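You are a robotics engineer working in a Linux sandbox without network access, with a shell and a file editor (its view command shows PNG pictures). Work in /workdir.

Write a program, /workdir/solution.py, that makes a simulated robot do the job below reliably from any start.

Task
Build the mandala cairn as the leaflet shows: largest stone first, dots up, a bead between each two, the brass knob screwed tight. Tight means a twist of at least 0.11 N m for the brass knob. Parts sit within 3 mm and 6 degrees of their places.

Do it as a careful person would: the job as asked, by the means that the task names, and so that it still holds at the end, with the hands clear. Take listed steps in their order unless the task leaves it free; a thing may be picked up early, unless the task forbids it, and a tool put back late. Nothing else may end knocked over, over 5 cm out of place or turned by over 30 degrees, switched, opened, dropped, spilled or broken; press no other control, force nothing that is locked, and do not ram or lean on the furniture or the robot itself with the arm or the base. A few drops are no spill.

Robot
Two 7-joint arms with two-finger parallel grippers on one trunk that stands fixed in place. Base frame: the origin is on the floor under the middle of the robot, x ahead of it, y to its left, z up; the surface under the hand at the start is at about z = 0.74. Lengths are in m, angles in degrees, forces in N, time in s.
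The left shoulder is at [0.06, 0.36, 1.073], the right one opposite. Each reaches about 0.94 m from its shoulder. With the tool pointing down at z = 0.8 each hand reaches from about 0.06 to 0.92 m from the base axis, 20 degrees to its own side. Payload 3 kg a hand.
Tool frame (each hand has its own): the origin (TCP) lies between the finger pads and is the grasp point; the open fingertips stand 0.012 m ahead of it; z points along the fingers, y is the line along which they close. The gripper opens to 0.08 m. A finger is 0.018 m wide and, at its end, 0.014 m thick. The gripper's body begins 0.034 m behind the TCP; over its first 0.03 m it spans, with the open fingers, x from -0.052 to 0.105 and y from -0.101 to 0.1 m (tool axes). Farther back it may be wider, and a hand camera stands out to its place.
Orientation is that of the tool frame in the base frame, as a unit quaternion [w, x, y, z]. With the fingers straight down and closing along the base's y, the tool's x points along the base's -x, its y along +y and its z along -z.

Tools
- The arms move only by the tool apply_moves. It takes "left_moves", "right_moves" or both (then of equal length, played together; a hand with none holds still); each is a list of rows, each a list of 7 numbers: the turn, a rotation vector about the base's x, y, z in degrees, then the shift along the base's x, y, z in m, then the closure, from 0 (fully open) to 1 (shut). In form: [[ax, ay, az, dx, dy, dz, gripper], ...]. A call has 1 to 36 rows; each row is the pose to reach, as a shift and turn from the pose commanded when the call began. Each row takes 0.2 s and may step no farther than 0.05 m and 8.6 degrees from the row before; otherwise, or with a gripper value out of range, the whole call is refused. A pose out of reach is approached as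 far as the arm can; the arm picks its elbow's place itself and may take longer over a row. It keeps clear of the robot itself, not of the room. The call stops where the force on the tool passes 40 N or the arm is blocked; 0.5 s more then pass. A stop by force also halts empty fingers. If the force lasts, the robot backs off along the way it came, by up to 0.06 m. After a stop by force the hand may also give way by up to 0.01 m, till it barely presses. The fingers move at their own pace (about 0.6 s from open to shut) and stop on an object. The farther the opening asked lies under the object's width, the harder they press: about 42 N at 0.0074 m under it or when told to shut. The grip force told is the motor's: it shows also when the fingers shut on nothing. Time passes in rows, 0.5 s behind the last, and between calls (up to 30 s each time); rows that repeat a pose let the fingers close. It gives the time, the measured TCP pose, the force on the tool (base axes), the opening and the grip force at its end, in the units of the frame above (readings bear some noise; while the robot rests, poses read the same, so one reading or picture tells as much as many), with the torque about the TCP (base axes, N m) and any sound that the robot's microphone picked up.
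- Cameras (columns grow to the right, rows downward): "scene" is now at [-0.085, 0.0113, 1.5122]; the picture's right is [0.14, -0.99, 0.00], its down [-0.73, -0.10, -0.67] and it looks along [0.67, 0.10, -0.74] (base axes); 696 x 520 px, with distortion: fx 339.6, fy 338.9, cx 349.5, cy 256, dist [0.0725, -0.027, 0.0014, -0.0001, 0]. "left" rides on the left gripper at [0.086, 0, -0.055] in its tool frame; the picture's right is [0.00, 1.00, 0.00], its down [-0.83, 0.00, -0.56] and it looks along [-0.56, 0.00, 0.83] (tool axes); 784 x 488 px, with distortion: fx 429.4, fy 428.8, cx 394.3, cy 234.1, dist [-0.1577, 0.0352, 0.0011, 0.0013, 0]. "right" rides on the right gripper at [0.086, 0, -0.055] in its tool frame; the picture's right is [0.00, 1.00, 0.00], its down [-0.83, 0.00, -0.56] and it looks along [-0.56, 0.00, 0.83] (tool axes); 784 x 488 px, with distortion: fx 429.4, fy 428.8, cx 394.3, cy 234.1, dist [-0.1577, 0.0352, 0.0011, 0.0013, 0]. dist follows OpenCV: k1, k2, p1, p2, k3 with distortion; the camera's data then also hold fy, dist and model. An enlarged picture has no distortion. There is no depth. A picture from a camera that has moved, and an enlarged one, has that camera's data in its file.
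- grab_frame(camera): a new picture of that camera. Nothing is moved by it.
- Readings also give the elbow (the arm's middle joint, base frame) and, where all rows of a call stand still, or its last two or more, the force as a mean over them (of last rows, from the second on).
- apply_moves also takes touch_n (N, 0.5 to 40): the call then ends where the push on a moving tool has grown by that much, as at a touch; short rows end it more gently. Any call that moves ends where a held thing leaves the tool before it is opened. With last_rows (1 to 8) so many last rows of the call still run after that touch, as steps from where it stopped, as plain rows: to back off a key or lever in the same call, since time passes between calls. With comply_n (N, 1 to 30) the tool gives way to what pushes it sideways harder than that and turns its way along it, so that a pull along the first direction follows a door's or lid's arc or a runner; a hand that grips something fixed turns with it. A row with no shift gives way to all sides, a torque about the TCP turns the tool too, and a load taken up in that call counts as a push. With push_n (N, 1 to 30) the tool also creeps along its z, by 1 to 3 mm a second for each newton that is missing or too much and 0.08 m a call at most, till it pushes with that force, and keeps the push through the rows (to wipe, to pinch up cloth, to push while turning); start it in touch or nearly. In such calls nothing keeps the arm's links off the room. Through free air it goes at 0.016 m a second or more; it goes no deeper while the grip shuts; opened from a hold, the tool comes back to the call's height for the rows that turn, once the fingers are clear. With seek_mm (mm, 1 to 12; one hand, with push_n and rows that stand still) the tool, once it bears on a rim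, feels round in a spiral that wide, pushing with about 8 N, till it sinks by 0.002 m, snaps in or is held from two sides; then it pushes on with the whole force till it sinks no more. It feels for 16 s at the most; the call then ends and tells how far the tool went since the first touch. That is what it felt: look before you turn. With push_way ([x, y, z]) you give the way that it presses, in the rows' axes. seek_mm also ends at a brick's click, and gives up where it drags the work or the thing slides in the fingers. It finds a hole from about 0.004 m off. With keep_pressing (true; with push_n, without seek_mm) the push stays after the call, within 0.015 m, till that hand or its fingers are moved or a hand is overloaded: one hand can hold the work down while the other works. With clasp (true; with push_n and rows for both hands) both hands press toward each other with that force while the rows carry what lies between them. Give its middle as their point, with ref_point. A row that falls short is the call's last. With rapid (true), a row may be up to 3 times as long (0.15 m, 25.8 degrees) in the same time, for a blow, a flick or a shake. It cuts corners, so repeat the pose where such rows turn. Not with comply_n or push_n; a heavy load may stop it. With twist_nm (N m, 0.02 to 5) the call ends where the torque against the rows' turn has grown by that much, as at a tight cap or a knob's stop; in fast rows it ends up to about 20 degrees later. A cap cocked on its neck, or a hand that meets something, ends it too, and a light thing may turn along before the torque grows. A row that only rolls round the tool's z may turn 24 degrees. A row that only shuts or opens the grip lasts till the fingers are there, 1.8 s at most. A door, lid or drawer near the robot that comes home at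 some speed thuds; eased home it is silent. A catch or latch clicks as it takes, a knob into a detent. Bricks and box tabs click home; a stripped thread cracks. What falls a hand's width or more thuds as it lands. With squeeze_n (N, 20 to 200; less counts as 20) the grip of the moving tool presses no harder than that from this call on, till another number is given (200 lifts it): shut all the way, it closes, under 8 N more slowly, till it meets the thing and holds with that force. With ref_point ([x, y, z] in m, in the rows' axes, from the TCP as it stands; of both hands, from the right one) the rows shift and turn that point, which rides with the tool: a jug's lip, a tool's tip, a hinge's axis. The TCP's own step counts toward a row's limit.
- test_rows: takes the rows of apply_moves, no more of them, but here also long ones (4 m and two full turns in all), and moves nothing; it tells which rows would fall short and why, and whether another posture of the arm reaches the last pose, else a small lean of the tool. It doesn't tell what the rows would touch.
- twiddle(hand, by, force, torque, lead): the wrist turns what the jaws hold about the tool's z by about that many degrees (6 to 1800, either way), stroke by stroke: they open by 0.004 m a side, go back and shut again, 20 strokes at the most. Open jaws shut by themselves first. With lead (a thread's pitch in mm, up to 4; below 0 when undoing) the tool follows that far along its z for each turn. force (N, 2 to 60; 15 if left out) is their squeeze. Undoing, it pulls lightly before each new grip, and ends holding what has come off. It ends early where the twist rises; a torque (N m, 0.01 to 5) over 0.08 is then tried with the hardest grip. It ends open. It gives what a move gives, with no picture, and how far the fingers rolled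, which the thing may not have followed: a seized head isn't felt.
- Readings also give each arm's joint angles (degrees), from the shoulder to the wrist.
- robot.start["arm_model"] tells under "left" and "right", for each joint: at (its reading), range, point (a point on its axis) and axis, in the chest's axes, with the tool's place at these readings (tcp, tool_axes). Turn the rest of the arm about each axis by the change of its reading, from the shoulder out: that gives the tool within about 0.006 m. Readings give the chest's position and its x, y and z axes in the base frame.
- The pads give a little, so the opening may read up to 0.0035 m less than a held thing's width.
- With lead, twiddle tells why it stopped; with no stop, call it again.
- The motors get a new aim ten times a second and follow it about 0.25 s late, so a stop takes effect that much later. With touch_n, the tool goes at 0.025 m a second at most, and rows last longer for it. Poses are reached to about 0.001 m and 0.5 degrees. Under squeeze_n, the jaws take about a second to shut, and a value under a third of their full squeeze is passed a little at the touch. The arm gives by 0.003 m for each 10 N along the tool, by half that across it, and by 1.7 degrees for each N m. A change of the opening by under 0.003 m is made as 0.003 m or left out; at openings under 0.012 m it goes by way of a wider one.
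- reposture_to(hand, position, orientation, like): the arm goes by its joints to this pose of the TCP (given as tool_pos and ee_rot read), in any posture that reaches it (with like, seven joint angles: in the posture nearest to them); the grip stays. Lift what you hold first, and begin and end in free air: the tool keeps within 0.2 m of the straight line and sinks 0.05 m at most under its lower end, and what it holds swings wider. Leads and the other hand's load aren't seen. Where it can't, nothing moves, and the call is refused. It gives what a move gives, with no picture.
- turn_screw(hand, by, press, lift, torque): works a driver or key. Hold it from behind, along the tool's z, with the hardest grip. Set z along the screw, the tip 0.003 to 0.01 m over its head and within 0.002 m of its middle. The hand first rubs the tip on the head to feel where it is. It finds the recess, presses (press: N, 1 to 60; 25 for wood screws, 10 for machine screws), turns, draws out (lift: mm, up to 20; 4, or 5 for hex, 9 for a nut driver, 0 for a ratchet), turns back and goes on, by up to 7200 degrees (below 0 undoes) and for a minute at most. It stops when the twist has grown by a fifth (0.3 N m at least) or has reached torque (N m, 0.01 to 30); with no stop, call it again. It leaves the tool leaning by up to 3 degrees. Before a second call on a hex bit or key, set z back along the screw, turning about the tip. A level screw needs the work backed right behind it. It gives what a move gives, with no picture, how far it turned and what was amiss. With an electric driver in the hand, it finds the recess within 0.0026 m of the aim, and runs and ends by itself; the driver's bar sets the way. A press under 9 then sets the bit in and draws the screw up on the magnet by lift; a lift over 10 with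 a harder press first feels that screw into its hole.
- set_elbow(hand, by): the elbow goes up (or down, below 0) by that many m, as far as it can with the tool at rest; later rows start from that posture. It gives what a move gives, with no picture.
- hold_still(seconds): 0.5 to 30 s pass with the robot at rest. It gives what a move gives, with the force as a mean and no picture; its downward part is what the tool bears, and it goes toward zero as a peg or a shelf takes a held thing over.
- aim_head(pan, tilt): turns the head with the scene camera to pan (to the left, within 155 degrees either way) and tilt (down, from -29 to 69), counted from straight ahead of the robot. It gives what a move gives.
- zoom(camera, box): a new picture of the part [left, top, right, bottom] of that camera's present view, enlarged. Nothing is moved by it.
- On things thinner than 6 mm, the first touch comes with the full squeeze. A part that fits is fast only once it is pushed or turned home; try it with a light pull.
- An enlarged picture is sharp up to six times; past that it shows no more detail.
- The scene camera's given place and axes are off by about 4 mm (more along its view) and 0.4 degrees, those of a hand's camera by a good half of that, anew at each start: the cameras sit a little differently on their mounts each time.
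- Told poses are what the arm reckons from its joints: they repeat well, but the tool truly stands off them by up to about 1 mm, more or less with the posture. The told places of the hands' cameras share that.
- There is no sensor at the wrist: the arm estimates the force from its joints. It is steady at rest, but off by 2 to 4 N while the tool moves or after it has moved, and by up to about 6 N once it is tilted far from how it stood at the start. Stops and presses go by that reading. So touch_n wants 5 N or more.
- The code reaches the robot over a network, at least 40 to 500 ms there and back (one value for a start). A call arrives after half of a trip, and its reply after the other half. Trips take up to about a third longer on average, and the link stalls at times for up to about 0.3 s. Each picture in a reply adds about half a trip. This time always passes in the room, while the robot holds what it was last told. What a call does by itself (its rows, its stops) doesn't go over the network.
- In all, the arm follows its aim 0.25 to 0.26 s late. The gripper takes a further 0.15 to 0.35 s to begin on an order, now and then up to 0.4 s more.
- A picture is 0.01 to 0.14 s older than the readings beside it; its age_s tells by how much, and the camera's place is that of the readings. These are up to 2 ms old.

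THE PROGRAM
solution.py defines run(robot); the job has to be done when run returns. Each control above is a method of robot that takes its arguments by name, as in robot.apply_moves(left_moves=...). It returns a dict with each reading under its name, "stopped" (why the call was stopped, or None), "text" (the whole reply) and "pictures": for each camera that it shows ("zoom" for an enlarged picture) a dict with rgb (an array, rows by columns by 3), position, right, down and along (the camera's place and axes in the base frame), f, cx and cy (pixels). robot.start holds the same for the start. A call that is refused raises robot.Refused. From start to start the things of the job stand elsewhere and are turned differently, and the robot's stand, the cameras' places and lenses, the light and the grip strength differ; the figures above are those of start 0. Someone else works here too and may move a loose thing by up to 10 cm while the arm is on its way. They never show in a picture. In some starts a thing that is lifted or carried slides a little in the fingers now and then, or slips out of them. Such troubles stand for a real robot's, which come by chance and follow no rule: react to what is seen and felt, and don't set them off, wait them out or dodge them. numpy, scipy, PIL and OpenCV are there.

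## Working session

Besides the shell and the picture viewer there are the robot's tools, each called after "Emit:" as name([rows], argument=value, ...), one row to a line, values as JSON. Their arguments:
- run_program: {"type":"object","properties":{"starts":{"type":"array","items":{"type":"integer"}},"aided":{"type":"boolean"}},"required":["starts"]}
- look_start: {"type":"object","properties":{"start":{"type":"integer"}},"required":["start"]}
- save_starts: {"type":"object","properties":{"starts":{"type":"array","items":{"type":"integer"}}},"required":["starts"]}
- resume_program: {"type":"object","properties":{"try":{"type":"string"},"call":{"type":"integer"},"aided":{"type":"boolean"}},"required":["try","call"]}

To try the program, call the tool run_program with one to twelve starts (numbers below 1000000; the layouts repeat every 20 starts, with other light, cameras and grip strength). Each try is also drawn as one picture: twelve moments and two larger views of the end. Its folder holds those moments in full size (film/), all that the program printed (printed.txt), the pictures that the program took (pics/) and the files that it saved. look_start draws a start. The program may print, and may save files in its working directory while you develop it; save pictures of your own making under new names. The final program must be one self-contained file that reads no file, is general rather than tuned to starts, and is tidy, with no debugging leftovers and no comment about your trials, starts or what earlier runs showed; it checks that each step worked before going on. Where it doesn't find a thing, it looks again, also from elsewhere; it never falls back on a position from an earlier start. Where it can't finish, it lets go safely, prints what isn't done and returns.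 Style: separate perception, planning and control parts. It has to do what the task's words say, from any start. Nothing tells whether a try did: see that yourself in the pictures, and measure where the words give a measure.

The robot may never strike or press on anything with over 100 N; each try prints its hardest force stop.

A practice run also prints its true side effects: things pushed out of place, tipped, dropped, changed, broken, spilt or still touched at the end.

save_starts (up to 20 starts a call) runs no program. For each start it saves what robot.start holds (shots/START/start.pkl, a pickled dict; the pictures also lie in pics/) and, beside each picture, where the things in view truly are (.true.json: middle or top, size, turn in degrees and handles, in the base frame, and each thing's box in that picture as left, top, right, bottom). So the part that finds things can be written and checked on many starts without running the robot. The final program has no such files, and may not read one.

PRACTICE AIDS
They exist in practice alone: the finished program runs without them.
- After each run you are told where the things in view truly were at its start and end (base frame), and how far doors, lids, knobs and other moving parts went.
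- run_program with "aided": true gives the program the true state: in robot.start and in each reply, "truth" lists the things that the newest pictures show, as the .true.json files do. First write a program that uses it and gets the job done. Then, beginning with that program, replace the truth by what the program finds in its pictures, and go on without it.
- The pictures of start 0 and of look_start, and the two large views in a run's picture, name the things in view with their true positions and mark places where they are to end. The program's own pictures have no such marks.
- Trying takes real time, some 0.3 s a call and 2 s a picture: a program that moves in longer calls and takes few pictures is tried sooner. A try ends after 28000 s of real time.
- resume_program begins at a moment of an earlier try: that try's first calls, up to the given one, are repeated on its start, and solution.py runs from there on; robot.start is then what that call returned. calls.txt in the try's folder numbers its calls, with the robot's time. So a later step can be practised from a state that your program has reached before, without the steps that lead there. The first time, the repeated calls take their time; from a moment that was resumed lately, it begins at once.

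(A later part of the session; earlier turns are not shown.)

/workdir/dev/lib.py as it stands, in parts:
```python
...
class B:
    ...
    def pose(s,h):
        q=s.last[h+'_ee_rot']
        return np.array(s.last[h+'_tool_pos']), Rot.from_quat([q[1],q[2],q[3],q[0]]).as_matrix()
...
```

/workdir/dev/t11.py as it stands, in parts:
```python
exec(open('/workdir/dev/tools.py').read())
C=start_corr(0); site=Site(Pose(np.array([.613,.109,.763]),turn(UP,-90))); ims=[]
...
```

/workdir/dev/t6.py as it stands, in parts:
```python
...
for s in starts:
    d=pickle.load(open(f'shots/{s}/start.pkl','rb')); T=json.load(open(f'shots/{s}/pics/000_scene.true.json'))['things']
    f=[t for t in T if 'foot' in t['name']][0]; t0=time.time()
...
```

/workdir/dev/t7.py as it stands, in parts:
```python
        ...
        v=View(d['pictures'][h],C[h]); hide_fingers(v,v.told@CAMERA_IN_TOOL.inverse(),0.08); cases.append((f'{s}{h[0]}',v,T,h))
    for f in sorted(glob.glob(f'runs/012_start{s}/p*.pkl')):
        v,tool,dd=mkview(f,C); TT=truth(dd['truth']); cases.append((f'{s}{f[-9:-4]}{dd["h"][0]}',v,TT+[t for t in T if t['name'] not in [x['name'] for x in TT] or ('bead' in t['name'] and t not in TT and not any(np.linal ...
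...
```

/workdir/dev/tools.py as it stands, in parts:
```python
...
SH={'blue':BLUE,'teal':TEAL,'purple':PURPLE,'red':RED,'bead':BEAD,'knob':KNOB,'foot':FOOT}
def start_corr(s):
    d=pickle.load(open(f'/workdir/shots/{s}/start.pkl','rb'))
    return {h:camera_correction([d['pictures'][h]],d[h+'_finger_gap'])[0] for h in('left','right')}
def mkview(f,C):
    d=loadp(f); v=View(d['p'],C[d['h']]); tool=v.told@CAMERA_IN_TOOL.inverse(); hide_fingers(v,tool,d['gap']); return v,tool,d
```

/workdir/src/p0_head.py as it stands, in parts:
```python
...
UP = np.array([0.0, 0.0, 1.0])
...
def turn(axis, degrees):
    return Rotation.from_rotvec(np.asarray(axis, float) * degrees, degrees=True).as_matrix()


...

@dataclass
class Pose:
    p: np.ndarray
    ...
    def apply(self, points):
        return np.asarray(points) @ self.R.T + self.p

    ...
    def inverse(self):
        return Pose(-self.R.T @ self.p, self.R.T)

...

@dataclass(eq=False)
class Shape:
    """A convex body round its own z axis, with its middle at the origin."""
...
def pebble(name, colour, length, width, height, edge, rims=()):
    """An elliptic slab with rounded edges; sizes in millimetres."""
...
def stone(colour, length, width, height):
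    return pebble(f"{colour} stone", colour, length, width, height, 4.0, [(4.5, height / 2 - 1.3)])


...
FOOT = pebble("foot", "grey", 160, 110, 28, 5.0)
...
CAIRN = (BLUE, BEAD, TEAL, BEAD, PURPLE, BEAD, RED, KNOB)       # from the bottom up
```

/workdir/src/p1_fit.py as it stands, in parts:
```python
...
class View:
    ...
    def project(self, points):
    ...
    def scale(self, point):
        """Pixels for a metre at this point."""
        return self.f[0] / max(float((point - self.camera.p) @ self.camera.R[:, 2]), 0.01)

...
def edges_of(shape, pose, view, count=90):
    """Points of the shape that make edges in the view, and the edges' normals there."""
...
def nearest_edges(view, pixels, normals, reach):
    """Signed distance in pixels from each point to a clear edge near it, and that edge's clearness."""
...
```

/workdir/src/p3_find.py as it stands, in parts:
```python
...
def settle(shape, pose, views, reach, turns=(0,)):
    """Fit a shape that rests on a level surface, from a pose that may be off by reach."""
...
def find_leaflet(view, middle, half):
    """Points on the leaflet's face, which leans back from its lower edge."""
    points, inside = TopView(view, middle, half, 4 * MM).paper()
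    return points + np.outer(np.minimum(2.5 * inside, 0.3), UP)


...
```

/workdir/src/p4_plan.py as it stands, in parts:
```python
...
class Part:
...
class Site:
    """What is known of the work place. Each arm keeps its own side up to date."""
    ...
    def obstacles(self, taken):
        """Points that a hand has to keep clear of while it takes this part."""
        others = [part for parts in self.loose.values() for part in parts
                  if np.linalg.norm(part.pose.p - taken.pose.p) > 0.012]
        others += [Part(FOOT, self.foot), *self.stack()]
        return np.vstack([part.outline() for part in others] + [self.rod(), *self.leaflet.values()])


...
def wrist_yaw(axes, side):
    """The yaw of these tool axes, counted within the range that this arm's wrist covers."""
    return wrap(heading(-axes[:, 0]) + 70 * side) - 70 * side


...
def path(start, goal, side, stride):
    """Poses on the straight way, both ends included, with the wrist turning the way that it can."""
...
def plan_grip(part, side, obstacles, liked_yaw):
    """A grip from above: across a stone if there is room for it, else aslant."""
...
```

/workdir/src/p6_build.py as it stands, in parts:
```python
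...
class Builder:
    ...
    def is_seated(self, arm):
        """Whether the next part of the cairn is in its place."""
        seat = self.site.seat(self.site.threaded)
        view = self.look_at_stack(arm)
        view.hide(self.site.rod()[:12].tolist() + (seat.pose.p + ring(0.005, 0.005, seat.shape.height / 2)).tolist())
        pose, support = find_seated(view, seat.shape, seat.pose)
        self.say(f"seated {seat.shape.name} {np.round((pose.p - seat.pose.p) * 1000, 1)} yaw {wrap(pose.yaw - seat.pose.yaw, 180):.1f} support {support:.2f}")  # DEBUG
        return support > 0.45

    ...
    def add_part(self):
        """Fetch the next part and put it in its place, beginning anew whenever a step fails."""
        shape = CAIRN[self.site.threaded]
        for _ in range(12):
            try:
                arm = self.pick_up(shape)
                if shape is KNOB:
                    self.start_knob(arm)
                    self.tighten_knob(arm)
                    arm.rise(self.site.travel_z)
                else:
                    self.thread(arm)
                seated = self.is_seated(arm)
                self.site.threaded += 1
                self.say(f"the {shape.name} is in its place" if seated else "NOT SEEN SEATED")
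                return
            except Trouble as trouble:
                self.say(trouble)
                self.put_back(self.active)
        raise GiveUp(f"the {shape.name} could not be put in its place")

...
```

View /workdir/pics/a.png

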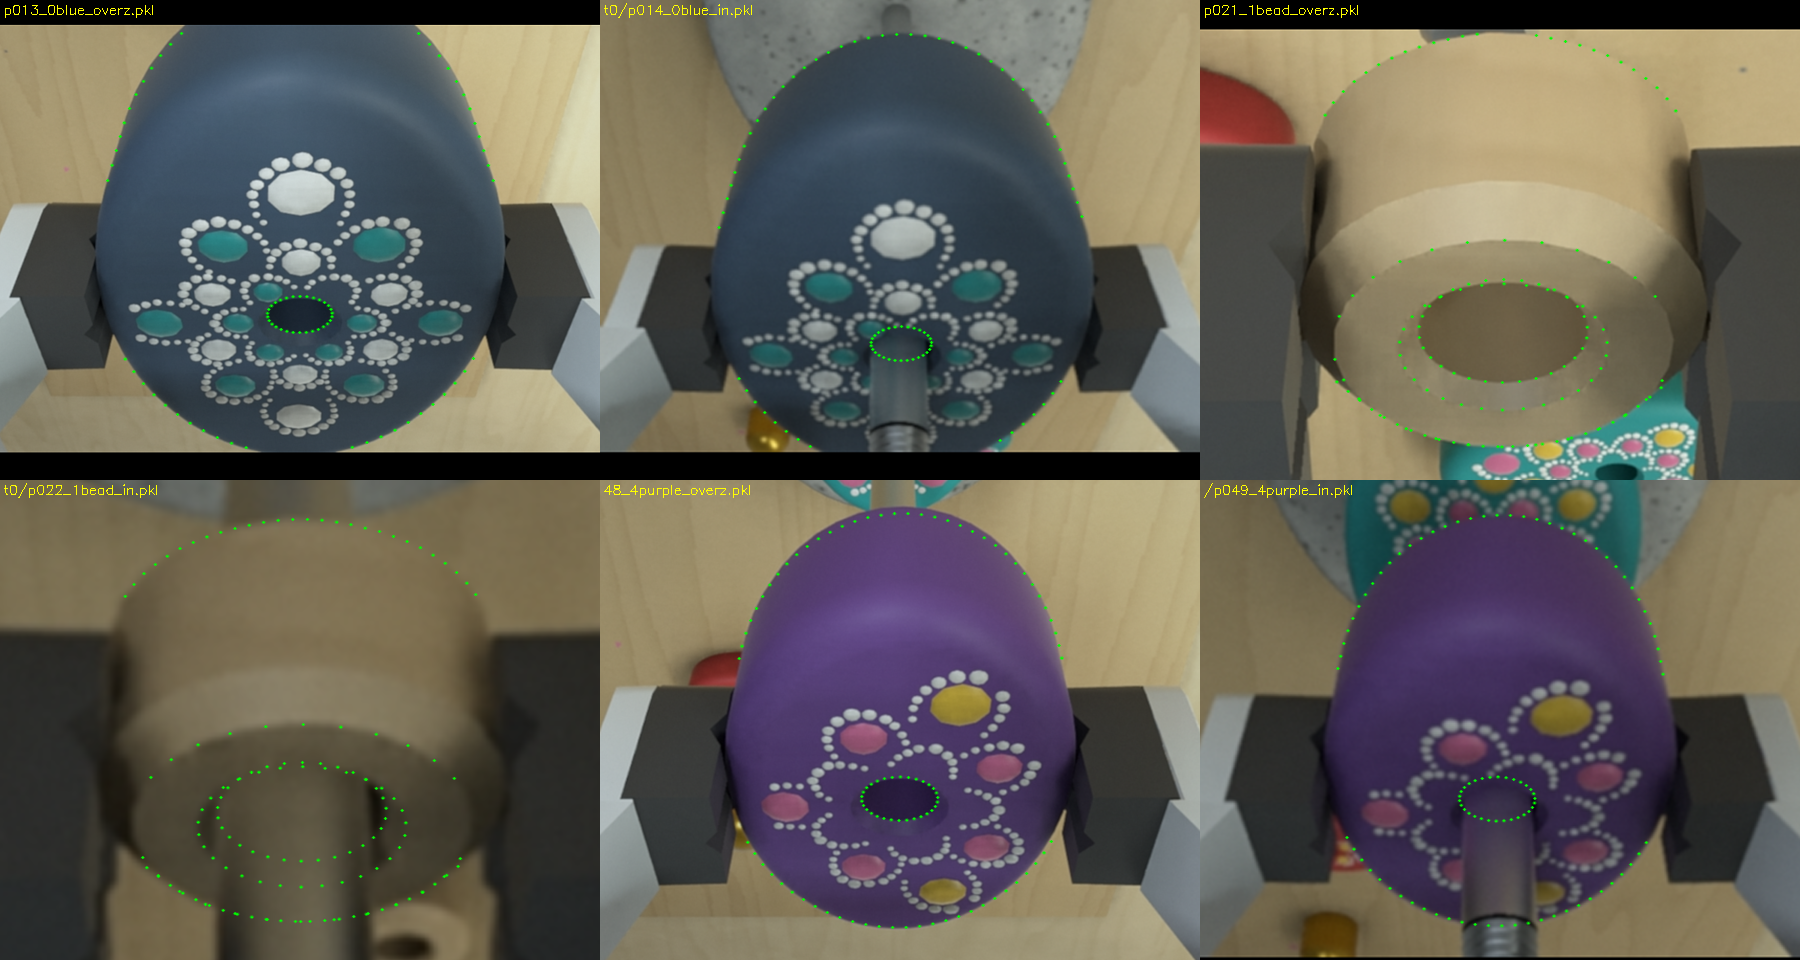

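```bash
cd /workdir; cat > dev/t12.py <<'E'
exec(open('/workdir/dev/tools.py').read())
C=start_corr(0)
D={'blue':(88,56,20),'teal':(76,49,19),'purple':(64,42,18),'red':(52,35,17)}
for k,(l,w,h) in D.items():
    V=[mkview(f,C) for f in sorted(glob.glob(f'runs/007_start0/p*{k}_overz.pkl')+glob.glob(f'runs/007_start0/p*{k}_in.pkl')+glob.glob(f'runs/007_start0/p*{k}_gripz.pkl')[-1:]+glob.glob(f'runs/006_start0/p*{k}_grip.pkl'))]
    for edge in (2,2.5,3,3.5,4,5):
      for rim in (1.3,):
        sh=pebble(k,k,l,w,h,edge,[(4.5,h/2-rim)]); out=[]
        for v,tool,d in V:
            p0=Pose(tool.p+UP*(sh.height/2-.016),turn(UP,tool.yaw))
            p,s=fit(sh,p0,[v],[.003]*3+[4,4,4])
            P,N=edges_of(sh,p,v,180); gap,cl=nearest_edges(v,v.project(p.apply(P)),N,.001*v.scale(p.p))
            out.append((s,np.mean(abs(gap))/v.scale(p.p)*1000,(tool.R.T@p.R)[0,2]*57.3,tool.inverse().apply(p.p)[0]*1000,tool.inverse().apply(p.p)[2]*1000-(16-h/2)))
        print(k,edge,rim,np.mean(out,0).round(2))
E
python3 dev/t12.py
```

```text
blue 2 1.3 [ 0.76  0.16 -1.46  0.   -0.28]
blue 2.5 1.3 [ 0.78  0.16 -1.11  0.14 -0.36]
blue 3 1.3 [ 0.73  0.17 -1.04  0.29 -0.41]
blue 3.5 1.3 [ 0.71  0.17 -0.44  0.24 -0.24]
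blue 4 1.3 [ 0.7   0.16 -0.04  0.29 -0.32]
blue 5 1.3 [ 0.74  0.17  0.78  0.53 -0.58]
teal 2 1.3 [ 0.69  0.2  -1.65 -0.43 -0.16]
teal 2.5 1.3 [ 0.68  0.2  -1.2  -0.25 -0.28]
teal 3 1.3 [ 0.68  0.21 -0.79 -0.09 -0.38]
teal 3.5 1.3 [ 0.7   0.19 -0.16 -0.12  0.04]
teal 4 1.3 [ 0.77  0.18  0.85 -0.03  0.12]
teal 5 1.3 [ 0.67  0.21  1.91  0.4  -0.24]
purple 2 1.3 [ 0.67  0.21 -2.08 -0.02  0.46]
purple 2.5 1.3 [ 0.68  0.22 -1.67  0.15  0.34]
purple 3 1.3 [ 0.68  0.21 -1.29  0.4   0.19]
purple 3.5 1.3 [ 0.67  0.21 -0.53  0.45  0.27]
purple 4 1.3 [ 0.66  0.21 -0.23  0.72  0.08]
purple 5 1.3 [ 0.68  0.22  0.62  1.31 -0.34]
red 2 1.3 [ 0.64  0.21 -2.32  0.07 -0.11]
red 2.5 1.3 [ 0.68  0.21 -0.77 -0.47  0.54]
red 3 1.3 [ 0.76  0.19  0.22 -0.3   0.62]
red 3.5 1.3 [0.79 0.17 0.65 0.13 0.32]
red 4 1.3 [ 0.8   0.16  1.02  0.62 -0.03]
red 5 1.3 [ 0.74  0.16  1.46  1.8  -0.91]
```

```bash
cd /workdir; sed -i 's/length, width, height, 4.0, \[(4.5/length, width, height, 3.6, [(4.5/' src/p0_head.py; sed -i 's/if seated else "NOT SEEN SEATED"/if seated else "NOT SEEN SEATED"/; s/return support > 0.45/return support > 0.68/' src/p6_build.py; cat > dev/t13.py <<'E'
exec(open('/workdir/dev/tools.py').read())
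for s in range(20):
    T=json.load(open(f'shots/{s}/pics/000_scene.true.json'))['things']
    f=np.array([t for t in T if 'foot' in t['name']][0]['centre']); site=Site(Pose(np.array([*f[:2],.763]),turn(UP,-90)))
    P=[Part([sh for k,sh in SH.items() if k in t['name']][0],Pose(np.array(t['centre']),turn(UP,t['yaw']))) for t in T if 'cairn' not in t['name']]
    for p in P: site.loose[1 if p.pose.p[1]>f[1] else -1].append(p)
    if os.path.exists(f'runs/012_start{s}'):
        C=start_corr(s)
        for side,fn in ((1,'p000_post'),(-1,'p001_post')):
            v,tool,d=mkview(f'runs/012_start{s}/{fn}.pkl',C); t0=time.time()
            L=site.leaflet[side]=find_leaflet(v, site.base + [0.2, 0.18 * side, 0], (0.1, 0.24))
            print('   leaflet',side,len(L),len(L) and ((L.min(0)-site.base).round(3),(L.max(0)-site.base).round(3)),round(time.time()-t0,2), 'foot',settle(FOOT,site.foot,[v],0.005)[1])
    out=[]; t0=time.time()
    for p in sorted(P,key=lambda p:[x.name for x in CAIRN].index(p.shape.name)):
        side=1 if p.pose.p[1]>f[1] else -1
        g=plan_grip(p,side,site.obstacles(p),-60*side); site.loose[side].remove(p)
        out.append(f"{p.shape.name[:4]} {wrist_yaw(g.tool.R,side):.0f}/{g.opening*1000:.0f}/{g.room*1000:.0f}"+('!' if g.width>p.shape.width+.0005 else ''))
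    print(s,' '.join(out),round(time.time()-t0,2))
E
sed -i 's/^@dataclass\nclass Part/X/' src/p4_plan.py; python3 - <<'E'
s=open('/workdir/src/p4_plan.py').read().replace("@dataclass\nclass Part:","@dataclass(eq=False)\nclass Part:"); open('/workdir/src/p4_plan.py','w').write(s)
E
python3 dev/t13.py
```

```text
0 blue -44/80/38 bead -60/46/51 bead 60/46/16 bead -60/46/24 teal 10/73/42 purp 5/66/136 red  -10/59/34 bras 60/49/192 0.02
1 blue -15/80/20 bead -60/46/52 bead 60/46/29 bead -60/46/21 teal 10/73/42 purp -100/66/185 red  -10/59/34 bras 60/49/192 0.02
   leaflet 1 642 (array([ 0.204, -0.06 ,  0.01 ]), array([0.296, 0.204, 0.181])) 0.02 foot 0.8444444444444444
   leaflet -1 907 (array([ 0.188, -0.224,  0.01 ]), array([0.296, 0.056, 0.124])) 0.01 foot 0.6829268292682927
2 blue -15/80/20 bead -60/46/47 bead 60/46/24 bead -60/46/24 teal 10/73/45 purp 5/66/136 red  117/59/45 bras 60/49/162 0.03
3 blue -15/80/24 bead -60/46/50 bead 60/46/28 bead -60/46/40 teal 10/73/42 purp 5/66/136 red  -10/59/49 bras 60/49/207 0.02
   leaflet 1 959 (array([ 0.172, -0.06 ,  0.01 ]), array([0.296, 0.224, 0.162])) 0.01 foot 0.8941176470588236
   leaflet -1 487 (array([ 0.208, -0.212,  0.01 ]), array([0.296, 0.056, 0.169])) 0.01 foot 0.975
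4 blue -15/80/20 bead -60/46/46 bead 60/46/28 bead -60/46/22 teal 10/73/42 purp -5/66/127 red  -10/59/34 bras 60/49/192 0.02
5 blue -15/80/20 bead -60/46/51 bead 60/46/31 bead -60/46/24 teal 10/73/36 purp 5/66/136 red  -14/59/36 bras 60/49/192 0.01
   leaflet 1 498 (array([ 0.176, -0.06 ,  0.01 ]), array([0.296, 0.136, 0.22 ])) 0.01 foot 1.0
   leaflet -1 1450 (array([ 0.176, -0.296,  0.01 ]), array([0.296, 0.056, 0.232])) 0.01 foot 1.0
6 blue 18/80/26 bead -60/46/51 bead 60/46/22 bead -60/46/24 teal 10/73/40 purp 5/66/123 red  121/59/46 bras 60/49/128 0.03
   leaflet 1 1035 (array([ 0.156, -0.06 ,  0.01 ]), array([0.296, 0.192, 0.119])) 0.01 foot 0.9333333333333333
   leaflet -1 980 (array([ 0.172, -0.24 ,  0.01 ]), array([0.296, 0.056, 0.105])) 0.01 foot 0.9620253164556962
7 blue -97/80/32 bead -60/46/40 bead 60/46/28 bead -60/46/24 teal 111/73/26 purp 5/66/96 red  -10/59/34 bras 60/49/167 0.03
8 blue -15/80/19 bead -60/46/51 bead 60/46/28 bead -60/46/29 teal 89/73/19 purp 5/66/136 red  -10/59/34 bras 60/49/192 0.01
9 blue -15/80/20 bead -60/46/51 bead 60/46/36 bead -60/46/24 teal 10/73/42 purp 5/66/136 red  -10/59/54 bras 60/49/213 0.02
10 blue -80/80/49 bead -60/46/51 bead 60/46/43 bead -60/46/24 teal 10/73/63 purp 5/66/136 red  98/59/52 bras 60/49/192 0.02
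   leaflet 1 718 (array([ 0.18, -0.06,  0.01]), array([0.296, 0.18 , 0.105])) 0.01 foot 0.9111111111111111
   leaflet -1 943 (array([ 0.184, -0.252,  0.01 ]), array([0.296, 0.056, 0.104])) 0.01 foot 0.7816091954022989
11 blue -15/80/20 bead -60/46/51 bead 60/46/14 bead -60/46/24 teal 10/73/25 purp 5/66/106 red  -12/59/17 bras 60/49/151 0.02
12 blue -15/80/20 bead -60/46/51 bead 60/46/28 bead -60/46/24 teal 10/73/42 purp 5/66/136 red  -10/59/40 bras 60/49/200 0.02
13 blue 25/80/33 bead -60/46/45 bead 60/46/28 bead -60/46/24 teal 10/73/42 purp 5/66/136 red  -10/59/21 bras 60/49/178 0.02
14 blue -15/80/32 bead -60/46/51 bead 60/46/28 bead -60/46/35 teal 10/73/42 purp 5/66/136 red  -10/59/34 bras 60/49/192 0.02
15 blue -15/80/20 bead -60/46/51 bead 60/46/41 bead -60/46/24 teal 10/73/57 purp 5/66/136 red  98/59/62 bras 60/49/192 0.02
   leaflet 1 892 (array([ 0.172, -0.06 ,  0.01 ]), array([0.296, 0.176, 0.3  ])) 0.01 foot 0.9111111111111111
   leaflet -1 1387 (array([ 0.164, -0.252,  0.01 ]), array([0.296, 0.056, 0.161])) 0.01 foot 0.9367088607594937
16 blue -15/80/20 bead -60/46/38 bead 60/46/26 bead -60/46/37 teal 10/73/42 purp 18/66/76 red  -10/59/53 bras 60/49/141 0.03
17 blue -15/80/20 bead -60/46/51 bead 60/46/40 bead -60/46/24 teal 10/73/42 purp 5/66/136 red  -10/59/34 bras 60/49/192 0.01
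18 blue -15/80/20 bead -60/46/42 bead 60/46/28 bead -60/46/38 teal 10/73/42 purp -2/66/144 red  -10/59/34 bras 60/49/192 0.01
19 blue -15/80/20 bead -60/46/51 bead 60/46/26 bead -60/46/24 teal 149/73/69 purp 5/66/136 red  -10/59/34 bras 60/49/192 0.01
```

```bash
cd /workdir; cat > build.sh <<'E'
#!/bin/bash
cd /workdir
if [ "$1" = final ]; then cat src/p*.py | grep -v '# DEBUG$' > solution.py; else cat src/p*.py > solution.py; fi
python3 -c "import ast;ast.parse(open('solution.py').read())" && wc -l solution.py
E
chmod +x build.sh; ./build.sh; python3 -m pyflakes solution.py 2>&1 | head
```

```text
1178 solution.py
python3.13: No module named pyflakes
```

Emit:
run_program(starts=[22,26,36,28])

```text
start 22: the program ran to its end; ended at 542 s after 213 calls; force stops 0; side effects: none; picture: runs/013_start22/film.png
truly, at the start (base frame, m): drilled blue stone middle [0.503, 0.199, 0.759], turned -15.0 degrees; wooden bead middle [0.622, 0.185, 0.756], turned 180.0 degrees; drilled teal stone middle [0.593, -0.271, 0.758], turned 10.0 degrees; wooden bead middle [0.603, -0.181, 0.756], turned -90.0 degrees; drilled purple stone middle [0.593, 0.289, 0.758], turned 5.0 degrees; wooden bead middle [0.493, 0.289, 0.756], turned -90.0 degrees; drilled red stone middle [0.516, -0.162, 0.757], turned -63.0 degrees; brass knob middle [0.493, -0.271, 0.762], turned -90.0 degrees; cairn leaflet middle [0.865, -0.012, 0.873], turned -96.0 degrees; cairn foot middle [0.563, 0.009, 0.827], turned -90.0 degrees; cairn work board middle [0.543, 0.009, 0.744], turned -90.0 degrees
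truly, at the end (base frame, m): drilled blue stone middle [0.563, 0.009, 0.787], turned -90.0 degrees; wooden bead middle [0.563, 0.009, 0.869], turned 145.0 degrees; drilled teal stone middle [0.563, 0.009, 0.82], turned 88.0 degrees; wooden bead middle [0.563, 0.01, 0.837], turned -63.0 degrees; drilled purple stone middle [0.564, 0.009, 0.853], turned -92.0 degrees; drilled red stone middle [0.564, 0.009, 0.884], turned -93.0 degrees; brass knob middle [0.563, 0.009, 0.905], turned -66.0 degrees; cairn foot middle [0.563, 0.009, 0.827], turned -90.0 degrees; cairn work board middle [0.543, 0.009, 0.744], turned -90.0 degrees
  0.9316] yaw 0.4 abs 1.3 tilt 0.2 support 0.76 gap 0.0413
 204.3 s  in [0.5634 0.0079 0.8753] short 0.0001 None F [0.0, 0.5, 0.3]
 204.3 s  held purple stone [ 0.5 -0.1  7.5] at [0.5635 0.008  0.8677] yaw -0.3 abs 1.2 tilt 1.3 support 0.76 gap 0.0413
 209.6 s  seated purple stone [ 0.3 -0.1 -0.9] yaw 1.7 support 0.96
 209.6 s  the purple stone is in its place
 213.4 s  take bead [0.623 0.184 0.756] 0 with left yaw -60 opening 0.046 width 0.022 room 0.047
 225.3 s  held bead [ 0.7 -0.1  8.3] at [0.6224 0.184  0.7565] yaw 0.0 abs 30.0 tilt 0.2 support 0.93 gap 0.021
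 232.5 s  rod [0.5629 0.0076 0.9063] support 0.83
 234.7 s  held bead [ 0.8 -0.   8.3] at [0.5637 0.0075 0.931 ] yaw 0.0 abs -0.1 tilt 0.4 support 0.90 gap 0.0208
 240.6 s  in [0.5627 0.0072 0.8789] short 0.0005 None F [-0.2, 1.5, 0.8]
 240.6 s  held bead [ 0.9 -0.   8.2] at [0.5631 0.0073 0.8704] yaw -0.0 abs -0.1 tilt 1.7 support 0.73 gap 0.0208
 245.3 s  seated bead [-0.   0.9  1.5] yaw 0.0 support 0.90
 245.3 s  the bead is in its place
 249.1 s  take red stone [ 0.517 -0.162  0.758] 117 with right yaw 117 opening 0.059 width 0.035 room 0.044
 261.7 s  held red stone [ 0.7 -0.   7.1] at [ 0.5162 -0.1612  0.7576] yaw -0.1 abs 26.8 tilt 0.9 support 0.79 gap 0.034
 268.8 s  rod [0.5634 0.0094 0.9068] support 0.99
 271.0 s  held red stone [ 0.7 -0.1  7.1] at [0.5636 0.0094 0.9336] yaw 0.2 abs 3.3 tilt 0.2 support 0.84 gap 0.034
 276.2 s  in [0.5635 0.01   0.8929] short 0.0001 None F [1.3, -0.3, -1.8]
 276.2 s  held red stone [ 0.9 -0.   7. ] at [0.5639 0.0095 0.8865] yaw 0.2 abs 2.9 tilt 0.8 support 0.79 gap 0.034
 280.9 s  seated red stone [ 0.4 -0.1 -0.8] yaw 2.1 support 0.88
 280.9 s  the red stone is in its place
 284.8 s  take brass knob [ 0.494 -0.271  0.762] 1 with right yaw 60 opening 0.049 width 0.025 room 0.165
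 296.3 s  held brass knob [-0.2 -0.   3. ] at [ 0.4945 -0.2699  0.7621] yaw 0.0 abs -30.1 tilt 3.4 support 0.83 gap 0.0246
 304.2 s  rod [0.5634 0.0098 0.9069] support 0.92
 306.7 s  held brass knob [ 0.6 -0.1  2.1] at [0.5631 0.0095 0.9389] yaw -0.0 abs 0.1 tilt 0.7 support 0.83 gap 0.0246
 311.7 s  knob in [0.5632 0.0101 0.9164] depth 0.0056 stopped in row 10 (right hand): the force on the tool changed by as much as was asked; the commanded pose now lies on the row's line, as far along as the tool got F [-0.2, 1.6, 1.1]
 537.7 s  seated brass knob [ 0.1  1.1 -1.8] yaw -0.0 support 0.95
 537.7 s  the brass knob is in its place
 541.6 s  the cairn is built and the knob is tight

start 26: the program ran to its end; ended at 16 s after 9 calls; force stops 0; side effects: none; picture: runs/013_start26/film.png
truly, at the start (base frame, m): drilled blue stone middle [0.639, 0.142, 0.759], turned 18.0 degrees; wooden bead middle [0.753, 0.149, 0.756], turned -90.0 degrees; drilled teal stone middle [0.743, -0.321, 0.758], turned 10.0 degrees; wooden bead middle [0.753, -0.231, 0.756], turned -90.0 degrees; drilled purple stone middle [0.743, 0.239, 0.758], turned 5.0 degrees; wooden bead middle [0.643, 0.239, 0.756], turned -90.0 degrees; drilled red stone middle [0.666, -0.219, 0.757], turned 121.0 degrees; brass knob middle [0.643, -0.321, 0.762], turned -90.0 degrees; cairn foot middle [0.713, -0.041, 0.827], turned -90.0 degrees; cairn work board middle [0.693, -0.041, 0.744], turned -90.0 degrees
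truly, at the end (base frame, m): drilled blue stone middle [0.639, 0.142, 0.759], turned 18.0 degrees; wooden bead middle [0.753, 0.149, 0.756], turned -90.0 degrees; drilled teal stone middle [0.743, -0.321, 0.758], turned 10.0 degrees; wooden bead middle [0.753, -0.231, 0.756], turned -90.0 degrees; drilled purple stone middle [0.743, 0.239, 0.758], turned 5.0 degrees; wooden bead middle [0.643, 0.239, 0.756], turned -90.0 degrees; drilled red stone middle [0.666, -0.219, 0.757], turned 121.0 degrees; brass knob middle [0.643, -0.321, 0.762], turned -90.0 degrees; cairn foot middle [0.713, -0.041, 0.827], turned -90.0 degrees; cairn work board middle [0.693, -0.041, 0.744], turned -90.0 degrees
  10.0 s  giving up: the left hand did not get to [ 0.758 -0.091  0.954]: None. Not done: blue stone, bead, teal stone, bead, purple stone, bead, red stone, brass knob

start 36: the program ran to its end; ended at 583 s after 206 calls; force stops 0; side effects: none; picture: runs/013_start36/film.png
truly, at the start (base frame, m): drilled blue stone middle [0.403, 0.199, 0.759], turned -15.0 degrees; wooden bead middle [0.493, 0.214, 0.756], turned 153.0 degrees; drilled teal stone middle [0.493, -0.271, 0.758], turned 10.0 degrees; wooden bead middle [0.503, -0.181, 0.756], turned -90.0 degrees; drilled purple stone middle [0.508, 0.302, 0.758], turned -162.0 degrees; wooden bead middle [0.393, 0.289, 0.756], turned -90.0 degrees; drilled red stone middle [0.403, -0.181, 0.757], turned -10.0 degrees; brass knob middle [0.398, -0.291, 0.762], turned 12.0 degrees; cairn leaflet middle [0.728, -0.04, 0.873], turned -93.0 degrees; cairn foot middle [0.463, 0.009, 0.827], turned -90.0 degrees; cairn work board middle [0.443, 0.009, 0.744], turned -90.0 degrees
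truly, at the end (base frame, m): drilled blue stone middle [0.463, 0.009, 0.787], turned -87.0 degrees; wooden bead middle [0.463, 0.01, 0.869], turned 121.0 degrees; drilled teal stone middle [0.463, 0.01, 0.82], turned 89.0 degrees; wooden bead middle [0.463, 0.01, 0.837], turned -60.0 degrees; drilled purple stone middle [0.463, 0.01, 0.853], turned 90.0 degrees; drilled red stone middle [0.463, 0.01, 0.884], turned 90.0 degrees; brass knob middle [0.463, 0.01, 0.905], turned 38.0 degrees; cairn foot middle [0.463, 0.01, 0.827], turned -90.0 degrees; cairn work board middle [0.443, 0.009, 0.744], turned -90.0 degrees
63  0.0091 0.9325] yaw 0.3 abs 1.8 tilt 0.2 support 0.54 gap 0.0415
 186.5 s  in [0.4631 0.008  0.8756] short 0.0007 None F [0.6, -0.9, 1.1]
 186.5 s  held purple stone [0.6 0.  7.3] at [0.4629 0.0087 0.868 ] yaw 0.5 abs 2.0 tilt 0.9 support 0.74 gap 0.0415
 191.3 s  seated purple stone [-0.2 -0.1 -0.5] yaw 1.8 support 0.95
 191.3 s  the purple stone is in its place
 195.0 s  take bead [0.494 0.214 0.756] -0 with left yaw -60 opening 0.046 width 0.022 room 0.072
 206.4 s  held bead [0.1 0.  8.3] at [0.4927 0.2138 0.7563] yaw -0.0 abs 30.0 tilt 0.3 support 0.95 gap 0.0211
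 213.6 s  rod [0.463  0.0091 0.9058] support 1.00
 216.8 s  held bead [0.3 0.  8.2] at [0.4635 0.0085 0.9305] yaw 0.0 abs 0.2 tilt 0.2 support 0.85 gap 0.0211
 223.5 s  in [0.4633 0.0087 0.8783] short 0.0002 None F [-1.2, -1.7, 2.5]
 223.5 s  held bead [0.1 0.  8.3] at [0.4623 0.0093 0.8695] yaw -0.0 abs -0.0 tilt 2.4 support 0.73 gap 0.0211
 228.2 s  seated bead [-1.   0.4  0.7] yaw -0.0 support 0.88
 228.2 s  the bead is in its place
 231.9 s  take red stone [ 0.403 -0.18   0.757] -8 with right yaw -8 opening 0.059 width 0.035 room 0.050
 242.2 s  held red stone [ 0.8 -0.1  7.3] at [ 0.403  -0.1808  0.7571] yaw 0.3 abs 80.2 tilt 0.6 support 0.84 gap 0.0341
 250.4 s  rod [0.4627 0.0105 0.9064] support 0.77
 252.6 s  held red stone [ 0.5 -0.1  7.5] at [0.4624 0.011  0.9337] yaw 0.2 abs 2.6 tilt 0.6 support 0.82 gap 0.0341
 257.6 s  in [0.4621 0.0115 0.8931] short 0.0003 None F [-1.2, 2.2, 1.6]
 257.6 s  held red stone [ 0.7 -0.1  7.5] at [0.4627 0.0107 0.886 ] yaw 0.2 abs 3.1 tilt 0.2 support 0.76 gap 0.0341
 262.1 s  seated red stone [-0.  -0.  -0.7] yaw 2.5 support 0.90
 262.1 s  the red stone is in its place
 265.8 s  take brass knob [ 0.398 -0.291  0.762] -0 with right yaw 60 opening 0.049 width 0.025 room 0.138
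 277.3 s  held brass knob [ 0.1 -0.2  3.2] at [ 0.3985 -0.2895  0.7616] yaw 0.0 abs -29.8 tilt 3.1 support 0.77 gap 0.0242
 284.7 s  rod [0.4625 0.0104 0.9061] support 0.79
 286.9 s  held brass knob [ 0.8 -0.1  2.4] at [0.462  0.01   0.9387] yaw -0.1 abs 0.1 tilt 1.1 support 0.86 gap 0.0242
 291.1 s  knob in [0.4627 0.0108 0.9162] depth 0.0054 stopped in row 8 (right hand): the force on the tool changed by as much as was asked; the commanded pose now lies on the row's line, as far along as the tool got F [-0.9, 1.0, 2.3]
 579.6 s  seated brass knob [ 0.1  1.1 -0.8] yaw -0.0 support 0.96
 579.6 s  the brass knob is in its place
 583.3 s  the cairn is built and the knob is tight

start 28: the program ran to its end; ended at 501 s after 205 calls; force stops 0; side effects: none; picture: runs/013_start28/film.png
truly, at the start (base frame, m): drilled blue stone middle [0.553, 0.099, 0.759], turned -15.0 degrees; wooden bead middle [0.653, 0.099, 0.756], turned -90.0 degrees; drilled teal stone middle [0.625, -0.367, 0.758], turned 89.0 degrees; wooden bead middle [0.653, -0.281, 0.756], turned -90.0 degrees; drilled purple stone middle [0.643, 0.189, 0.758], turned 5.0 degrees; wooden bead middle [0.536, 0.183, 0.756], turned -2.0 degrees; drilled red stone middle [0.553, -0.281, 0.757], turned -10.0 degrees; brass knob middle [0.543, -0.371, 0.762], turned -90.0 degrees; cairn foot middle [0.613, -0.091, 0.827], turned -90.0 degrees; cairn work board middle [0.593, -0.091, 0.744], turned -90.0 degrees; cairn leaflet middle [0.881, -0.038, 0.873], turned -95.0 degrees
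truly, at the end (base frame, m): drilled blue stone middle [0.613, -0.09, 0.787], turned -91.0 degrees; wooden bead middle [0.613, -0.09, 0.869], turned -124.0 degrees; drilled teal stone middle [0.612, -0.09, 0.82], turned 89.0 degrees; wooden bead middle [0.612, -0.09, 0.837], turned -62.0 degrees; drilled purple stone middle [0.613, -0.09, 0.853], turned -91.0 degrees; drilled red stone middle [0.613, -0.09, 0.884], turned 88.0 degrees; brass knob middle [0.612, -0.09, 0.905], turned -71.0 degrees; cairn foot middle [0.612, -0.09, 0.827], turned -91.0 degrees; cairn work board middle [0.593, -0.091, 0.744], turned -90.0 degrees
.8 tilt 0.8 support 0.82 gap 0.0411
 158.5 s  in [ 0.6136 -0.0911  0.8753] short 0.0001 None F [-1.9, -0.3, 0.5]
 158.5 s  held purple stone [-0.1 -0.   6.3] at [ 0.6137 -0.0916  0.8687] yaw -0.8 abs 1.8 tilt 0.7 support 0.76 gap 0.0411
 162.3 s  seated purple stone [ 0.1 -0.6 -1.6] yaw 2.5 support 0.93
 162.3 s  the purple stone is in its place
 165.5 s  take bead [0.653 0.098 0.756] -0 with left yaw -60 opening 0.046 width 0.022 room 0.045
 175.2 s  held bead [0.6 0.2 7.9] at [0.6536 0.0984 0.7563] yaw -0.0 abs 29.7 tilt 0.3 support 0.92 gap 0.0207
 181.4 s  rod [ 0.6135 -0.0917  0.9057] support 0.96
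 183.3 s  held bead [0.7 0.1 7.8] at [ 0.6133 -0.0921  0.9309] yaw -0.0 abs -0.2 tilt 0.4 support 0.90 gap 0.0207
 188.5 s  in [ 0.6128 -0.0918  0.8785] short 0.0005 None F [-1.6, 0.3, 0.5]
 188.5 s  held bead [0.7 0.1 7.8] at [ 0.6132 -0.0917  0.8704] yaw 0.0 abs -0.2 tilt 1.1 support 0.80 gap 0.0207
 192.3 s  seated bead [-0.3  0.9  1.8] yaw 0.0 support 0.90
 192.3 s  the bead is in its place
 195.5 s  take red stone [ 0.552 -0.281  0.757] -8 with right yaw -8 opening 0.059 width 0.035 room 0.035
 204.2 s  held red stone [0.4 0.1 7.4] at [ 0.553  -0.2801  0.7574] yaw 0.0 abs 80.0 tilt 0.8 support 0.84 gap 0.034
 211.2 s  rod [ 0.6124 -0.0903  0.9062] support 0.88
 212.9 s  held red stone [0.2 0.1 7.5] at [ 0.6122 -0.0902  0.9335] yaw 0.2 abs 3.3 tilt 0.6 support 0.86 gap 0.034
 217.2 s  in [ 0.6124 -0.09    0.8922] short -0.0005 None F [-1.0, -1.2, 2.0]
 217.2 s  held red stone [0.3 0.1 7.5] at [ 0.6123 -0.0903  0.8848] yaw 0.1 abs 2.8 tilt 0.1 support 0.78 gap 0.034
 221.1 s  seated red stone [-0.1 -0.3 -1. ] yaw 1.9 support 0.89
 221.1 s  the red stone is in its place
 224.2 s  take brass knob [ 0.542 -0.371  0.762] -1 with right yaw 60 opening 0.049 width 0.025 room 0.188
 233.8 s  held brass knob [-0.   0.2  3.2] at [ 0.543  -0.3695  0.7618] yaw -0.0 abs -30.2 tilt 2.0 support 0.67 gap 0.0244
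 240.0 s  rod [ 0.6125 -0.0903  0.9059] support 0.69
 241.8 s  held brass knob [0.5 0.  2.6] at [ 0.6118 -0.0905  0.9383] yaw 0.0 abs -0.3 tilt 1.3 support 0.81 gap 0.0244
 245.6 s  knob in [ 0.6124 -0.0897  0.9165] depth 0.0050 stopped in row 9 (right hand): the force on the tool changed by as much as was asked; the commanded pose now lies on the row's line, as far along as the tool got F [-0.4, -0.3, 0.9]
 498.1 s  seated brass knob [-1.1  1.  -0.8] yaw -0.0 support 0.97
 498.1 s  the brass knob is in its place
 501.3 s  the cairn is built and the knob is tight
```

```bash
cd /workdir; for s in 22 36 28; do echo == $s; grep -av "held\|seated\|is in its place\| in \[" runs/013_start$s/printed.txt | cut -c1-170; grep -a twiddle runs/013_start$s/calls.txt | tr '\n' ';'; echo; done; cat runs/013_start26/calls.txt; cat runs/002_start1/printed.txt | cut -c1-250 | head -40
```

```text
== 22
   9.7 s  rod [0.5629 0.0078 0.9061] support 0.84
  12.1 s  foot [0.5629 0.0078 0.7631] 89.9 close (array([0.5632, 0.0079, 0.7619]), 90.0122002895811)
  15.8 s  take blue stone [0.504 0.198 0.759] 165 with left yaw -15 opening 0.080 width 0.056 room 0.021
  34.8 s  rod [0.563  0.0079 0.906 ] support 0.97
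  52.3 s  take bead [0.494 0.288 0.756] 0 with left yaw -60 opening 0.046 width 0.022 room 0.024
  71.7 s  rod [0.5628 0.0081 0.9065] support 0.85
  89.2 s  take teal stone [ 0.594 -0.271  0.759] 10 with right yaw 10 opening 0.073 width 0.049 room 0.026
 108.5 s  rod [0.5633 0.0097 0.9071] support 0.81
 126.0 s  take bead [ 0.604 -0.181  0.757] 0 with right yaw 60 opening 0.046 width 0.022 room 0.024
 145.2 s  rod [0.5632 0.0098 0.907 ] support 0.70
 162.8 s  take purple stone [0.593 0.289 0.759] 5 with left yaw 5 opening 0.066 width 0.042 room 0.048
 182.7 s  rod [0.5629 0.0079 0.9063] support 0.51
 190.0 s  the purple stone caught on the rod
 195.2 s  rod [0.5631 0.0077 0.9062] support 0.80
 213.4 s  take bead [0.623 0.184 0.756] 0 with left yaw -60 opening 0.046 width 0.022 room 0.047
 232.5 s  rod [0.5629 0.0076 0.9063] support 0.83
 249.1 s  take red stone [ 0.517 -0.162  0.758] 117 with right yaw 117 opening 0.059 width 0.035 room 0.044
 268.8 s  rod [0.5634 0.0094 0.9068] support 0.99
 284.8 s  take brass knob [ 0.494 -0.271  0.762] 1 with right yaw 60 opening 0.049 width 0.025 room 0.165
 304.2 s  rod [0.5634 0.0098 0.9069] support 0.92
 541.6 s  the cairn is built and the knob is tight
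202 379.2 s twiddle;204 441.0 s twiddle;206 502.4 s twiddle;208 519.3 s twiddle;209 532.4 s twiddle;
== 36
   9.5 s  rod [0.4629 0.0088 0.9061] support 0.81
  11.9 s  foot [0.4629 0.0088 0.7631] 89.0 close (array([0.462 , 0.009 , 0.7618]), 90.06660920603869)
  15.6 s  take blue stone [0.404 0.199 0.759] 164 with left yaw -16 opening 0.080 width 0.056 room 0.021
  34.1 s  rod [0.4627 0.009  0.9062] support 0.95
  51.1 s  take bead [0.393 0.289 0.756] -1 with left yaw -60 opening 0.046 width 0.022 room 0.038
  70.4 s  rod [0.4628 0.0091 0.9058] support 0.99
  87.3 s  take teal stone [ 0.494 -0.27   0.758] 10 with right yaw 10 opening 0.073 width 0.049 room 0.026
 106.0 s  rod [0.4624 0.0107 0.9064] support 0.62
 123.0 s  take bead [ 0.503 -0.18   0.756] 0 with right yaw 60 opening 0.046 width 0.022 room 0.026
 142.0 s  rod [0.4626 0.0105 0.9061] support 0.86
 159.0 s  take purple stone [0.509 0.302 0.758] 16 with left yaw 16 opening 0.066 width 0.042 room 0.024
 178.1 s  rod [0.463  0.0093 0.9059] support 0.98
 195.0 s  take bead [0.494 0.214 0.756] -0 with left yaw -60 opening 0.046 width 0.022 room 0.072
 213.6 s  rod [0.463  0.0091 0.9058] support 1.00
 231.9 s  take red stone [ 0.403 -0.18   0.757] -8 with right yaw -8 opening 0.059 width 0.035 room 0.050
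 250.4 s  rod [0.4627 0.0105 0.9064] support 0.77
 265.8 s  take brass knob [ 0.398 -0.291  0.762] -0 with right yaw 60 opening 0.049 width 0.025 room 0.138
 284.7 s  rod [0.4625 0.0104 0.9061] support 0.79
 583.3 s  the cairn is built and the knob is tight
193 363.4 s twiddle;195 428.4 s twiddle;197 492.6 s twiddle;199 548.5 s twiddle;201 562.9 s twiddle;202 575.6 s twiddle;
== 28
   7.3 s  rod [ 0.6136 -0.0915  0.9063] support 0.98
   9.2 s  foot [ 0.6136 -0.0915  0.7633] 90.5 close (array([ 0.613 , -0.0918,  0.7621]), 90.01907211894027)
  12.4 s  take blue stone [0.554 0.098 0.759] 164 with left yaw -16 opening 0.080 width 0.056 room 0.020
  28.3 s  rod [ 0.6134 -0.092   0.9059] support 0.83
  43.4 s  take bead [0.536 0.182 0.756] -0 with left yaw -60 opening 0.046 width 0.022 room 0.029
  59.4 s  rod [ 0.6133 -0.0917  0.9066] support 0.87
  73.8 s  take teal stone [ 0.624 -0.367  0.759] 88 with right yaw 88 opening 0.073 width 0.049 room 0.019
  90.5 s  rod [ 0.6122 -0.0903  0.9064] support 0.97
 104.8 s  take bead [ 0.652 -0.281  0.756] 0 with right yaw 60 opening 0.046 width 0.022 room 0.028
 120.7 s  rod [ 0.6123 -0.0904  0.9064] support 0.99
 134.8 s  take purple stone [0.643 0.188 0.758] 5 with left yaw 5 opening 0.066 width 0.042 room 0.032
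 151.2 s  rod [ 0.6135 -0.0917  0.9062] support 0.96
 165.5 s  take bead [0.653 0.098 0.756] -0 with left yaw -60 opening 0.046 width 0.022 room 0.045
 181.4 s  rod [ 0.6135 -0.0917  0.9057] support 0.96
 195.5 s  take red stone [ 0.552 -0.281  0.757] -8 with right yaw -8 opening 0.059 width 0.035 room 0.035
 211.2 s  rod [ 0.6124 -0.0903  0.9062] support 0.88
 224.2 s  take brass knob [ 0.542 -0.371  0.762] -1 with right yaw 60 opening 0.049 width 0.025 room 0.188
 240.0 s  rod [ 0.6125 -0.0903  0.9059] support 0.69
 501.3 s  the cairn is built and the knob is tight
194 318.0 s twiddle;196 388.3 s twiddle;198 466.6 s twiddle;200 480.4 s twiddle;201 493.1 s twiddle;
1 1.9 s apply_moves
2 2.2 s grab_frame
3 2.8 s grab_frame
4 6.8 s apply_moves
5 7.1 s zoom
6 8.8 s apply_moves
7 10.0 s apply_moves
8 11.6 s apply_moves
9 15.4 s apply_movescat: runs/002_start1/printed.txt: No such file or directory
```

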